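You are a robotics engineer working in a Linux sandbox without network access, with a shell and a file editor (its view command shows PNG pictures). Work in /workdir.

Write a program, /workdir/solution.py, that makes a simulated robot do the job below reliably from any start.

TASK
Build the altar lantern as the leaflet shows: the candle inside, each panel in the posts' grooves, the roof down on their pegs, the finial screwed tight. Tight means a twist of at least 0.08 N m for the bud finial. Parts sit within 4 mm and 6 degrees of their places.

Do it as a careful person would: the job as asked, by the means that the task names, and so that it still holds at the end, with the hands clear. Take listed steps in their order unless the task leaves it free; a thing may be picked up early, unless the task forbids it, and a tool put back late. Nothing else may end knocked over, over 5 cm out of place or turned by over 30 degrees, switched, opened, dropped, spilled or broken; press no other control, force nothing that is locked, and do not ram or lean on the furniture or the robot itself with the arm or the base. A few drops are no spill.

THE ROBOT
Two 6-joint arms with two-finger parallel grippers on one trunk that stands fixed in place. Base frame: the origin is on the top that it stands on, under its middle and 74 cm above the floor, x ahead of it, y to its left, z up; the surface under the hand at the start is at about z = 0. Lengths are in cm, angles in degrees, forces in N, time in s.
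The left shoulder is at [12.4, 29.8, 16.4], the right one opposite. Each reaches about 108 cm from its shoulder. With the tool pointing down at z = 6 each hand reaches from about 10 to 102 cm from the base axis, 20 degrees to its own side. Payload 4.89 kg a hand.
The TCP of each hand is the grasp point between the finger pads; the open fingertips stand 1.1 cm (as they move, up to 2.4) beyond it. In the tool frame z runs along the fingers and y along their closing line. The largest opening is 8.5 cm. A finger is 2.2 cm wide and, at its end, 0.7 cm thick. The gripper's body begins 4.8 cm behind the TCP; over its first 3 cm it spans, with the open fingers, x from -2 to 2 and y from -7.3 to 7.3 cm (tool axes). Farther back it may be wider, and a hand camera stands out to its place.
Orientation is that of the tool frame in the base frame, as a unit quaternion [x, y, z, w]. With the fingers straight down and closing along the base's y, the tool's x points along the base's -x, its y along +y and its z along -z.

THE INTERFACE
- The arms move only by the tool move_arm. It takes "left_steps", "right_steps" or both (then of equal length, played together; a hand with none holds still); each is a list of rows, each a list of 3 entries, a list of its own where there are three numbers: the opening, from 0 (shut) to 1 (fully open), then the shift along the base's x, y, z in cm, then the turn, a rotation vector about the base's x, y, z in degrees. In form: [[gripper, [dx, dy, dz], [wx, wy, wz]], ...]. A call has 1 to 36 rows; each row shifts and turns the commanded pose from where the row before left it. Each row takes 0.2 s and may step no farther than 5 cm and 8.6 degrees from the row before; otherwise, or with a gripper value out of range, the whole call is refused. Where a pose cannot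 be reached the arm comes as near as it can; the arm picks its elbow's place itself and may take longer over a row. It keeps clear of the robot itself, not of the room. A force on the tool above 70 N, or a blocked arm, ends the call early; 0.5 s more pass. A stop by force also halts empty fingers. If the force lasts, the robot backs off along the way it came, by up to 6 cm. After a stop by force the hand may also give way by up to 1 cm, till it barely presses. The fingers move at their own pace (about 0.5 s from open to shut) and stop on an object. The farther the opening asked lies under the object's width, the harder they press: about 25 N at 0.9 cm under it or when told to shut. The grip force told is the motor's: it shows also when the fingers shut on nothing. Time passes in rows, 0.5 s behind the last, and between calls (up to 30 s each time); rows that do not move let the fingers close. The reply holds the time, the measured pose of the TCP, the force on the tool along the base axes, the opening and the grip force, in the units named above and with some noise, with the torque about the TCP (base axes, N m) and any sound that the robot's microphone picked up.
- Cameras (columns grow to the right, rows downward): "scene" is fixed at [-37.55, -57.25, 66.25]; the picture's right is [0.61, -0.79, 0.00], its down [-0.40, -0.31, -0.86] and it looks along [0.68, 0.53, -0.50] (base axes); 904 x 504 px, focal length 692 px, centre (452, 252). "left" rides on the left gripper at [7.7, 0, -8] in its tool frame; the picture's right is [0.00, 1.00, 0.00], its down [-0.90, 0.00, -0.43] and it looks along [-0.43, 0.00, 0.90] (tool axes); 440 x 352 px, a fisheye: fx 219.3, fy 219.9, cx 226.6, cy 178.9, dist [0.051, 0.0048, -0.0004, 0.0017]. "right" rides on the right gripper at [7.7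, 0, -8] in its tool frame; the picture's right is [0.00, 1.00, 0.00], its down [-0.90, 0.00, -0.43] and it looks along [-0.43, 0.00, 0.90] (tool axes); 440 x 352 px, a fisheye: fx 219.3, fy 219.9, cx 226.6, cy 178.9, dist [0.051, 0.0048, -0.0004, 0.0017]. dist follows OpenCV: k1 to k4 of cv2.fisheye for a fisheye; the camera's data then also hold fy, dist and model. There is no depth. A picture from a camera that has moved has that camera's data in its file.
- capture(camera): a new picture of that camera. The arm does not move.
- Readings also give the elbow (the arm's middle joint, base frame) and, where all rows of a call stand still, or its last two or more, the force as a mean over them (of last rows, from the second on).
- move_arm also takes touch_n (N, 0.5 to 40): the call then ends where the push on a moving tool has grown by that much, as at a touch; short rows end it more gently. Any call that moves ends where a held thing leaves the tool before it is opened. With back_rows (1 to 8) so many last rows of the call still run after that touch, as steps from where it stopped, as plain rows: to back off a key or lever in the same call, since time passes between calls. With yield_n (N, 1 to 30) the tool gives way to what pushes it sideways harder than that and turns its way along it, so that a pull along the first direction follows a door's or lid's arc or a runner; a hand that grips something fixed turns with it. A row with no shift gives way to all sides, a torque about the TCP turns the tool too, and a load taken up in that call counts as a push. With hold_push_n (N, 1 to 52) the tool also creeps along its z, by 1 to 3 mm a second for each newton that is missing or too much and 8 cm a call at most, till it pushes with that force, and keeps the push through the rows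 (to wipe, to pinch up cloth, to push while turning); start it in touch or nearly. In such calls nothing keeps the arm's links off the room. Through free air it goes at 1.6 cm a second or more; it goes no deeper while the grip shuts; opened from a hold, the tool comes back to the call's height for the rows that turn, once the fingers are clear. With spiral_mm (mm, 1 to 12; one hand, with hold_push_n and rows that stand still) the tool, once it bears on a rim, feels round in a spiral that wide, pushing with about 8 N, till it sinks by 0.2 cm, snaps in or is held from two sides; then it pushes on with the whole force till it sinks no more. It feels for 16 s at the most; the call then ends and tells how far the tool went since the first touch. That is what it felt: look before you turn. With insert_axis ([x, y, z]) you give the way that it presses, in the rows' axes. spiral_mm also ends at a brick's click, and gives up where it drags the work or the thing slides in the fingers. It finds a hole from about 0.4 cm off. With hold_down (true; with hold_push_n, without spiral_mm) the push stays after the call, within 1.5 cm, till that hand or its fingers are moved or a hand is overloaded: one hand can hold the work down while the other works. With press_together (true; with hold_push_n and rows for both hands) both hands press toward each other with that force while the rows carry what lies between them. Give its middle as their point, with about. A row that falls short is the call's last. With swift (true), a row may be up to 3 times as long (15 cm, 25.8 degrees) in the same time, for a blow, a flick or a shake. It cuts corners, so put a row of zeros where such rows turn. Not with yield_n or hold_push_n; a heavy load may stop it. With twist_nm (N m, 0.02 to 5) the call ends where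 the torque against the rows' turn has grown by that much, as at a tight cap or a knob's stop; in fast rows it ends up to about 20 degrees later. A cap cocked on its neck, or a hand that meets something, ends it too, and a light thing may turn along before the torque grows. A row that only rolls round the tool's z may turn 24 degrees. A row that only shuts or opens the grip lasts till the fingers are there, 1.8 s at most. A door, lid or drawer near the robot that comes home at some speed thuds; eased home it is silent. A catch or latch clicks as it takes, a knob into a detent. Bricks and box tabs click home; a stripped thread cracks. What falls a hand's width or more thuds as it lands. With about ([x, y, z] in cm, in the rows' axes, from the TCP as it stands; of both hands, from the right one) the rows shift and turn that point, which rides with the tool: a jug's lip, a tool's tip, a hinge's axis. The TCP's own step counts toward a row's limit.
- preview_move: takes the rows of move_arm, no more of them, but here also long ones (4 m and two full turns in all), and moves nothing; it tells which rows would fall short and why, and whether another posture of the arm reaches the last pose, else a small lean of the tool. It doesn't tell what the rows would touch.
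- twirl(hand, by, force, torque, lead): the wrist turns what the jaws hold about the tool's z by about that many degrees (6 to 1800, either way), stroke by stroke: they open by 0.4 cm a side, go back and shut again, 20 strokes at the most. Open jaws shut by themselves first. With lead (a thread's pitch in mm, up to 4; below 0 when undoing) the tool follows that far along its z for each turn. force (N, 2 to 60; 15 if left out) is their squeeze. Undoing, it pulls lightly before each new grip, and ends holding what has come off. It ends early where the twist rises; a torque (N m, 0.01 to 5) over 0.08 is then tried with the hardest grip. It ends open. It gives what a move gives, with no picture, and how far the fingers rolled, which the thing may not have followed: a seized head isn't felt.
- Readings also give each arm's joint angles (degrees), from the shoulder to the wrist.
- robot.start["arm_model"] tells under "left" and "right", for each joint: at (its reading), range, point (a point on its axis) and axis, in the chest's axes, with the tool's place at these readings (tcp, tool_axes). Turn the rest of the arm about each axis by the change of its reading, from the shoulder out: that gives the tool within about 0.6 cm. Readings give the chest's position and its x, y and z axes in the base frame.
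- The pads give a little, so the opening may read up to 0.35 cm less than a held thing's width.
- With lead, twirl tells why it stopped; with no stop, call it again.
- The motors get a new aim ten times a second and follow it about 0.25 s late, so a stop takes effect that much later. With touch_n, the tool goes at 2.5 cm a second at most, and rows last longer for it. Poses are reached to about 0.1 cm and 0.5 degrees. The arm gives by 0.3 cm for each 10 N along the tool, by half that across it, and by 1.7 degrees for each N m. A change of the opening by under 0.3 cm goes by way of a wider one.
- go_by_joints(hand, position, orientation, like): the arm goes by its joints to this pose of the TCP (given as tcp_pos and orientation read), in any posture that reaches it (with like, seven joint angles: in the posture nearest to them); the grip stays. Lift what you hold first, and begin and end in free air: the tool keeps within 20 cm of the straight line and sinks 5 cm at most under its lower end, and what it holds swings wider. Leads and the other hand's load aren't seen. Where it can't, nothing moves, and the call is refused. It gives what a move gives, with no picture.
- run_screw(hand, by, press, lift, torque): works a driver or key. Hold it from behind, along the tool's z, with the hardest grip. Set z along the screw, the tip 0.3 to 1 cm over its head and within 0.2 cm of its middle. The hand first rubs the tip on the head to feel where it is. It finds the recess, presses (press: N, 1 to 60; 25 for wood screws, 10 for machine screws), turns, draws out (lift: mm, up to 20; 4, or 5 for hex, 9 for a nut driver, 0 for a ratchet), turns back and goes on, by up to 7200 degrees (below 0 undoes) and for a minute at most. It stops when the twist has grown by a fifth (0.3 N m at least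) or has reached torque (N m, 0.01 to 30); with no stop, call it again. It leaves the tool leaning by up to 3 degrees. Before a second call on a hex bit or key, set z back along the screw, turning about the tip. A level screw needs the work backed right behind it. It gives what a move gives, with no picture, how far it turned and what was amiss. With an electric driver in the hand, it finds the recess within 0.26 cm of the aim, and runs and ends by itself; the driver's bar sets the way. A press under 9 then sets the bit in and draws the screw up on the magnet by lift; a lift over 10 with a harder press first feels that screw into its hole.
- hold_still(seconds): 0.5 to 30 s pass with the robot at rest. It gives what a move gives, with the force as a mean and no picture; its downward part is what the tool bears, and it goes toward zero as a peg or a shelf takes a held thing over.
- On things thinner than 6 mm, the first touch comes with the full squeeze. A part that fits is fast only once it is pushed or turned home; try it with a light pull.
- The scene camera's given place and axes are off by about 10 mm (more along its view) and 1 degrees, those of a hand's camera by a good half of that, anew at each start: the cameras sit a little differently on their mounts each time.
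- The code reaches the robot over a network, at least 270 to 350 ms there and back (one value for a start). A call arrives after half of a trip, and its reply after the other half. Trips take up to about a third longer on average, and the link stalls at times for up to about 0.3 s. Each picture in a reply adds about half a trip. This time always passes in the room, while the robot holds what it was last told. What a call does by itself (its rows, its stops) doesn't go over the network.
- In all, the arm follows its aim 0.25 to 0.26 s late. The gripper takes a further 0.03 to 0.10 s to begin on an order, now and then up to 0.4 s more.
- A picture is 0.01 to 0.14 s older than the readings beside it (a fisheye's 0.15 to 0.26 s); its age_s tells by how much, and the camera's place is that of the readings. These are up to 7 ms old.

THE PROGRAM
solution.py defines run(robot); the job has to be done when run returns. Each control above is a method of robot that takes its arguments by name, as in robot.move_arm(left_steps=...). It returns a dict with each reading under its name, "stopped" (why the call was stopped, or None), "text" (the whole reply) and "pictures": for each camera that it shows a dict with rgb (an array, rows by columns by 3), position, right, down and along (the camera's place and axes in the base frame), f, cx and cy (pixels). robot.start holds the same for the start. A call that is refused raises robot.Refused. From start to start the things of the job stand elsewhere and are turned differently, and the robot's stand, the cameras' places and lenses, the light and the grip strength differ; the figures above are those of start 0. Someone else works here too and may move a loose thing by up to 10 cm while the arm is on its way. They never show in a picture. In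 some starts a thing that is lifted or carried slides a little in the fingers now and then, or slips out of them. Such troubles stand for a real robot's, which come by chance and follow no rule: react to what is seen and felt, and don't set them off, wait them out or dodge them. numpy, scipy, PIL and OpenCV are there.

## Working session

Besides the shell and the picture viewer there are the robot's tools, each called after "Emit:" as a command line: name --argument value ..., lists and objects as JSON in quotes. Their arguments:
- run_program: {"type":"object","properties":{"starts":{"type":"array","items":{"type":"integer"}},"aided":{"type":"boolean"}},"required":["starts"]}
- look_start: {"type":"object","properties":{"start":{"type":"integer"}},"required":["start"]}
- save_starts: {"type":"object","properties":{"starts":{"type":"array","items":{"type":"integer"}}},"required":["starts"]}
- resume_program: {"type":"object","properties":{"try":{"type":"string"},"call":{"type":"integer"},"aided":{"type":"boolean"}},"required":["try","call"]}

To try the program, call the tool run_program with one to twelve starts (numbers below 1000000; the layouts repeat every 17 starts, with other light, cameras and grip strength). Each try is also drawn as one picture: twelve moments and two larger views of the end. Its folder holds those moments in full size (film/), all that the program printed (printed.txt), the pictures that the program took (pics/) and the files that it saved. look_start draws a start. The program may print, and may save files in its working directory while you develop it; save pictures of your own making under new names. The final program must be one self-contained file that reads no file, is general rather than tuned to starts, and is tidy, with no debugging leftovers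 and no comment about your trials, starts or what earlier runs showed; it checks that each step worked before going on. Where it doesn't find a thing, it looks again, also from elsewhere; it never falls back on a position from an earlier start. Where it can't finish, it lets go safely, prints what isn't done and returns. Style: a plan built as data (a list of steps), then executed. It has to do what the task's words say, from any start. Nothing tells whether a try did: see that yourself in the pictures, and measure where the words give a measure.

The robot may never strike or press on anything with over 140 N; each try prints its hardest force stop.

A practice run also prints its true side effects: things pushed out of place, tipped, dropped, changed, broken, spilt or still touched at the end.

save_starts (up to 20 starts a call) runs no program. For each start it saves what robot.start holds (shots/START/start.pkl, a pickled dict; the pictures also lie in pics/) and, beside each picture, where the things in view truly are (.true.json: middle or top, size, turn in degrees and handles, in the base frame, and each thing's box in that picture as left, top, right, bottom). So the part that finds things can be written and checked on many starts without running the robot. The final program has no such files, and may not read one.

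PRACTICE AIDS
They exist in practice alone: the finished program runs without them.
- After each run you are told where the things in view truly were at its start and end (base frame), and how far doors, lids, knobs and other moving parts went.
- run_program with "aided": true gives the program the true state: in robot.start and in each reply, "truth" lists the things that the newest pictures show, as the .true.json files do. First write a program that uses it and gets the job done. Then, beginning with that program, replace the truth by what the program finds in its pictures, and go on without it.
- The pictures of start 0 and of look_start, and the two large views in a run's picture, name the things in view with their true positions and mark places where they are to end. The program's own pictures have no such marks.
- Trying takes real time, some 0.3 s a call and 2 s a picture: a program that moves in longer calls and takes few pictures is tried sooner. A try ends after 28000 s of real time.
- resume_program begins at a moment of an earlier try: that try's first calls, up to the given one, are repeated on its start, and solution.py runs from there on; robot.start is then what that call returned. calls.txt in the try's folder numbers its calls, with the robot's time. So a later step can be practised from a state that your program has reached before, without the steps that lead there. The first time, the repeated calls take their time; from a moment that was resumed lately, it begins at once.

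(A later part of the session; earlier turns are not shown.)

Emit:
run_program --starts '[812,813,814,815,816,817]' --aided true

```text
start 812: the program ran to its end; ended at 796 s after 335 calls; force stops 0; side effects: none; picture: runs/037_start812/film.png
truly, at the start (base frame, cm): lantern base middle [13.8, 14.8, 2.0], turned -105.0 degrees; battery candle middle [46.8, 13.8, 3.1], turned 22.0 degrees; lantern post middle [27.6, 47.2, 7.0], turned -15.0 degrees; pierced panel middle [43.3, 45.9, 5.4], turned -1.0 degrees; lantern post middle [32.0, 46.0, 7.0], turned -15.0 degrees; pierced panel middle [43.3, 42.9, 5.4], turned -1.0 degrees; lantern post middle [26.4, 42.8, 7.0], turned -15.0 degrees; pierced panel middle [43.2, 39.9, 5.4], turned -1.0 degrees; lantern post middle [30.9, 41.6, 7.0], turned -15.0 degrees; pierced panel middle [43.1, 36.9, 5.4], turned -1.0 degrees; lantern post middle [25.3, 38.5, 7.0], turned -15.0 degrees; pierced panel middle [43.1, 33.9, 5.4], turned -1.0 degrees; lantern post middle [29.7, 37.3, 7.0], turned -15.0 degrees; pierced panel middle [43.0, 30.9, 5.4], turned -1.0 degrees; lantern roof middle [38.7, -3.2, 3.2], turned 24.0 degrees; bud finial middle [25.1, -19.2, 2.1], turned 60.0 degrees
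truly, at the end (base frame, cm): lantern base middle [13.8, 14.8, 2.0], turned -105.0 degrees; battery candle middle [13.9, 14.8, 6.3], turned -22.0 degrees; lantern post middle [9.2, 19.5, 7.8], turned 135.0 degrees; pierced panel middle [43.7, 46.0, 5.7], turned -1.0 degrees; lantern post middle [32.0, 46.0, 7.0], turned -15.0 degrees; pierced panel middle [43.3, 42.9, 5.4], turned -1.0 degrees; lantern post middle [15.6, 21.1, 7.8], turned 75.0 degrees; pierced panel middle [43.2, 39.9, 5.4], turned -1.0 degrees; lantern post middle [35.3, 45.3, 3.4], turned 116.0 degrees; pierced panel middle [43.1, 36.9, 5.4], turned -1.0 degrees; lantern post middle [20.2, 16.5, 7.8], turned 14.0 degrees; pierced panel middle [43.1, 33.9, 5.4], turned -1.0 degrees; lantern post middle [7.5, 13.1, 7.8], turned -166.0 degrees; pierced panel middle [43.0, 30.9, 5.4], turned -1.0 degrees; lantern roof middle [38.7, -3.2, 3.2], turned 24.0 degrees; bud finial middle [25.1, -19.2, 2.1], turned 60.0 degrees
post 1: it slipped out of the fingers
post 3: it slipped out of the fingers
post 5: it slipped out of the fingers
post 5: the post is not to be found
post 5: the post is not to be found
post 5: the post is not to be found
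post 5: the post is not to be found
post 5: the post is not to be found
post 5: the post is not to be found
Stopped: post 5 keeps failing. Not done: post 5, post 6, panel 1, panel 2, panel 3, panel 4, panel 5, panel 6, roof, finial on its stud, finial tight.

start 813: the program ran to its end; ended at 2477 s after 1156 calls; force stops 0; side effects: none; picture: runs/037_start813/film.png
truly, at the start (base frame, cm): lantern base middle [23.6, -9.9, 2.0], turned 11.0 degrees; battery candle middle [37.0, -44.7, 3.1], turned -30.0 degrees; lantern post middle [22.5, 24.1, 7.0], turned -21.0 degrees; pierced panel middle [39.0, 23.8, 5.4], turned -1.0 degrees; lantern post middle [26.8, 22.4, 7.0], turned -21.0 degrees; pierced panel middle [39.0, 20.8, 5.4], turned -1.0 degrees; lantern post middle [20.8, 19.9, 7.0], turned -21.0 degrees; pierced panel middle [38.9, 17.8, 5.4], turned -1.0 degrees; lantern post middle [25.1, 18.2, 7.0], turned -21.0 degrees; pierced panel middle [38.9, 14.8, 5.4], turned -1.0 degrees; lantern post middle [19.2, 15.7, 7.0], turned -21.0 degrees; pierced panel middle [38.9, 11.8, 5.4], turned -1.0 degrees; lantern post middle [23.5, 14.0, 7.0], turned -21.0 degrees; pierced panel middle [38.8, 8.8, 5.4], turned -1.0 degrees; lantern roof middle [31.5, -30.5, 3.2], turned -90.0 degrees; bud finial middle [11.5, -25.6, 2.1], turned 42.0 degrees
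truly, at the end (base frame, cm): lantern base middle [23.6, -9.8, 2.0], turned 11.0 degrees; lantern post middle [19.2, -4.9, 7.8], turned 131.0 degrees; pierced panel middle [19.3, -13.6, 8.2], turned -48.0 degrees; lantern post middle [21.5, -16.1, 7.8], turned -109.0 degrees; pierced panel middle [18.2, -8.0, 8.2], turned 72.0 degrees; lantern post middle [17.1, -11.1, 7.8], turned -168.0 degrees; lantern roof middle [23.6, -9.8, 16.5], turned -48.0 degrees; bud finial middle [23.6, -9.8, 20.6], turned 54.0 degrees; lantern leaflet middle [54.6, -7.2, 13.3], turned -90.0 degrees
post 2: it slipped out of the fingers
post 2: no arm can take the post to its place
post 4: it slipped out of the fingers
post 6: it slipped out of the fingers
post 6: the post slid in the fingers
post 6: the right arm was stopped: stopped in row 4 (right hand): the arm was blocked (forearm on something outside); the commanded pose is now the measured one
post 6: no arm can take the post to its place
post 6: it slipped out of the fingers

start 814: the program ran to its end; ended at 3088 s after 1645 calls; force stops 0; side effects: none; picture: runs/037_start814/film.png
truly, at the start (base frame, cm): lantern base middle [8.2, -17.8, 2.0], turned 120.0 degrees; battery candle middle [33.0, -10.7, 3.1], turned 168.0 degrees; lantern post middle [10.7, 12.9, 7.0], turned 27.0 degrees; pierced panel middle [34.1, 15.2, 5.4], turned -8.0 degrees; lantern post middle [14.8, 15.0, 7.0], turned 27.0 degrees; pierced panel middle [33.6, 12.2, 5.4], turned -8.0 degrees; lantern post middle [12.8, 8.9, 7.0], turned 27.0 degrees; pierced panel middle [33.2, 9.3, 5.4], turned -8.0 degrees; lantern post middle [16.9, 11.0, 7.0], turned 27.0 degrees; pierced panel middle [32.7, 6.3, 5.4],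 turned -8.0 degrees; lantern post middle [14.8, 4.9, 7.0], turned 27.0 degrees; pierced panel middle [32.3, 3.3, 5.4], turned -8.0 degrees; lantern post middle [18.9, 7.0, 7.0], turned 27.0 degrees; pierced panel middle [31.9, 0.4, 5.4], turned -8.0 degrees; lantern roof middle [30.7, -27.6, 3.2], turned -5.0 degrees; bud finial middle [21.0, -42.5, 2.1], turned 76.0 degrees
truly, at the end (base frame, cm): lantern base middle [8.2, -17.8, 2.0], turned 120.0 degrees; battery candle middle [8.2, -17.8, 6.3], turned 138.0 degrees; lantern post middle [4.9, -12.0, 7.8], turned 120.0 degrees; pierced panel middle [34.1, 15.2, 5.4], turned -9.0 degrees; lantern post middle [44.2, -43.8, 1.0], turned -129.0 degrees; pierced panel middle [33.6, 12.2, 5.4], turned -9.0 degrees; lantern post middle [11.5, -12.1, 7.8], turned 60.0 degrees; pierced panel middle [33.2, 9.3, 5.4], turned -9.0 degrees; lantern post middle [4.9, -23.5, 7.8], turned -120.0 degrees; pierced panel middle [32.7, 6.3, 5.4], turned -9.0 degrees; lantern post middle [14.7, -17.8, 7.8], turned -1.0 degrees; pierced panel middle [32.3, 3.3, 5.4], turned -9.0 degrees; lantern post middle [1.6, -17.7, 7.8], turned -180.0 degrees; pierced panel middle [31.9, 0.4, 5.4], turned -9.0 degrees; lantern roof middle [30.7, -27.6, 3.2], turned -5.0 degrees; bud finial middle [21.0, -42.5, 2.1], turned 76.0 degrees
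post 2: it slipped out of the fingers
post 5: it slipped out of the fingers
post 5: the post does not go into its place
post 6: it slipped out of the fingers
post 6: no arm can take the post to its place
post 6: the post does not go into its place
post 6: the post does not go into its place
post 6: the post does not go into its place
post 6: the post does not go into its place
Stopped: post 6 keeps failing. Not done: post 6, panel 1, panel 2, panel 3, panel 4, panel 5, panel 6, roof, finial on its stud, finial tight.

start 815: the program ran to its end; ended at 1321 s after 544 calls; force stops 0; side effects: none; picture: runs/037_start815/film.png
truly, at the start (base frame, cm): lantern base middle [35.1, 8.2, 2.0], turned 102.0 degrees; lantern post middle [12.7, 23.8, 7.0], turned 1.0 degrees; pierced panel middle [41.2, 44.8, 5.4], turned -3.0 degrees; lantern post middle [17.2, 23.9, 7.0], turned 2.0 degrees; pierced panel middle [41.0, 41.8, 5.4], turned -3.0 degrees; lantern post middle [12.7, 19.3, 7.0], turned 1.0 degrees; pierced panel middle [40.9, 38.8, 5.4], turned -3.0 degrees; lantern post middle [17.3, 19.4, 7.0], turned 1.0 degrees; pierced panel middle [40.7, 35.8, 5.4], turned -3.0 degrees; lantern post middle [12.8, 14.8, 7.0], turned 1.0 degrees; pierced panel middle [40.6, 32.8, 5.4], turned -3.0 degrees; lantern post middle [17.4, 14.9, 7.0], turned 1.0 degrees; pierced panel middle [40.5, 29.8, 5.4], turned -3.0 degrees; lantern roof middle [37.5, -16.1, 3.2], turned -120.0 degrees; bud finial middle [8.4, -4.7, 2.1], turned -91.0 degrees; lantern leaflet middle [62.1, 7.3, 13.3], turned -91.0 degrees
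truly, at the end (base frame, cm): lantern base middle [35.1, 8.3, 2.0], turned 102.0 degrees; battery candle middle [35.1, 8.3, 6.3], turned 119.0 degrees; lantern post middle [40.0, 12.8, 7.8], turned 42.0 degrees; pierced panel middle [41.2, 44.8, 5.4], turned -3.0 degrees; lantern post middle [30.2, 3.9, 7.8], turned -136.0 degrees; pierced panel middle [41.0, 41.8, 5.4], turned -3.0 degrees; lantern post middle [22.8, 19.0, 2.4], turned -155.0 degrees; pierced panel middle [40.9, 38.8, 5.4], turned -3.0 degrees; lantern post middle [33.7, 14.8, 7.8], turned 102.0 degrees; pierced panel middle [40.7, 35.8, 5.4], turned -3.0 degrees; lantern post middle [41.4, 6.3, 7.8], turned -18.0 degrees; pierced panel middle [40.6, 32.8, 5.4], turned -3.0 degrees; lantern post middle [28.8, 10.3, 7.8], turned 162.0 degrees; pierced panel middle [40.5, 29.8, 5.4], turned -3.0 degrees; lantern roof middle [37.5, -16.1, 3.2], turned -120.0 degrees; bud finial middle [8.4, -4.7, 2.1], turned -91.0 degrees
post 2: it slipped out of the fingers
post 2: no arm can take the post to its place
post 3: no arm can take the post to its place
post 3: it slipped out of the fingers
post 3: no arm can take the post to its place
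post 4: no arm can take the post to its place
post 5: no arm can take the post to its place
post 6: no arm can take the post to its place
post 6: no arm can take the post to its place
post 6: no arm can take the post to its place
post 6: no arm can take the post to its place
post 6: no arm can take the post to its place
post 6: no arm can take the post to its place
Stopped: post 6 keeps failing. Not done: post 6, panel 1, panel 2, panel 3, panel 4, panel 5, panel 6, roof, finial on its stud, finial tight.

start 816: the program ran to its end; ended at 1764 s after 840 calls; force stops 0; side effects: none; picture: runs/037_start816/film.png
truly, at the start (base frame, cm): lantern base middle [14.9, -9.1, 2.0], turned -95.0 degrees; battery candle middle [10.8, 10.6, 3.1], turned -156.0 degrees; lantern post middle [17.9, 18.2, 7.0], turned 0.0 degrees; pierced panel middle [32.4, 29.3, 5.4], turned 2.0 degrees; lantern post middle [22.5, 18.2, 7.0], turned 0.0 degrees; pierced panel middle [32.5, 26.3, 5.4], turned 2.0 degrees; lantern post middle [17.9, 13.7, 7.0], turned 0.0 degrees; pierced panel middle [32.7, 23.3, 5.4], turned 2.0 degrees; lantern post middle [22.5, 13.7, 7.0], turned 0.0 degrees; pierced panel middle [32.8, 20.3, 5.4], turned 2.0 degrees; lantern post middle [17.9, 9.2, 7.0], turned 0.0 degrees; pierced panel middle [32.9, 17.3, 5.4], turned 2.0 degrees; lantern post middle [22.5, 9.2, 7.0], turned 0.0 degrees; pierced panel middle [33.0, 14.3, 5.4], turned 2.0 degrees; lantern roof middle [27.1, -31.6, 3.2], turned -78.0 degrees; bud finial middle [32.6, -4.1, 2.1], turned 143.0 degrees
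truly, at the end (base frame, cm): lantern base middle [14.8, -9.1, 2.0], turned -95.0 degrees; lantern post middle [14.2, -15.7, 7.8], turned -96.0 degrees; lantern post middle [20.8, -6.3, 7.8], turned 24.0 degrees; lantern post middle [20.2, -12.9, 7.8], turned -35.0 degrees; lantern roof middle [14.8, -9.0, 16.5], turned 24.0 degrees; bud finial middle [14.8, -9.0, 20.6], turned 153.0 degrees; post block middle [20.1, 13.9, 1.2], turned -91.0 degrees
post 1: it slipped out of the fingers
post 4: it slipped out of the fingers
post 6: it slipped out of the fingers

start 817: the program ran to its end; ended at 2238 s after 938 calls; force stops 0; side effects: none; picture: runs/037_start817/film.png
truly, at the start (base frame, cm): lantern base middle [30.3, -14.9, 2.0], turned -180.0 degrees; battery candle middle [12.6, -24.7, 3.1], turned -28.0 degrees; lantern post middle [7.7, 16.8, 7.0], turned 13.0 degrees; pierced panel middle [31.7, 25.5, 5.4], turned -12.0 degrees; lantern post middle [12.2, 17.9, 7.0], turned 13.0 degrees; pierced panel middle [31.1, 22.5, 5.4], turned -12.0 degrees; lantern post middle [8.8, 12.4, 7.0], turned 13.0 degrees; pierced panel middle [30.4, 19.6, 5.4], turned -12.0 degrees; lantern post middle [13.2, 13.5, 7.0], turned 13.0 degrees; pierced panel middle [29.8, 16.7, 5.4], turned -12.0 degrees; lantern post middle [9.8, 8.1, 7.0], turned 13.0 degrees; pierced panel middle [29.2, 13.7, 5.4], turned -12.0 degrees; lantern post middle [14.3, 9.1, 7.0], turned 13.0 degrees; pierced panel middle [28.6, 10.8, 5.4], turned -12.0 degrees; lantern roof middle [31.0, -34.6, 3.2], turned 90.0 degrees; bud finial middle [26.9, 1.0, 2.1], turned -39.0 degrees
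truly, at the end (base frame, cm): lantern base middle [30.3, -14.9, 2.0], turned -180.0 degrees; lantern post middle [27.1, -20.6, 7.8], turned -120.0 degrees; pierced panel middle [25.4, -17.8, 8.2], turned -60.0 degrees; pierced panel middle [25.4, -12.1, 8.2], turned -120.0 degrees; lantern post middle [23.7, -14.9, 7.8], turned -180.0 degrees; lantern post middle [27.0, -9.2, 7.8], turned 120.0 degrees; lantern roof middle [30.3, -14.9, 16.5], turned 120.0 degrees; bud finial middle [30.3, -14.9, 20.6], turned -38.0 degrees; lantern leaflet middle [54.0, 1.3, 13.3], turned -84.0 degrees
post 1: it slipped out of the fingers
post 1: no arm can take the post to its place
post 2: no arm can take the post to its place
post 2: it slipped out of the fingers
post 3: no arm can take the post to its place
post 4: it slipped out of the fingers
post 5: it slipped out of the fingers
post 5: no arm can take the post to its place
post 6: no arm can take the post to its place
post 6: no arm can take the post to its place
```

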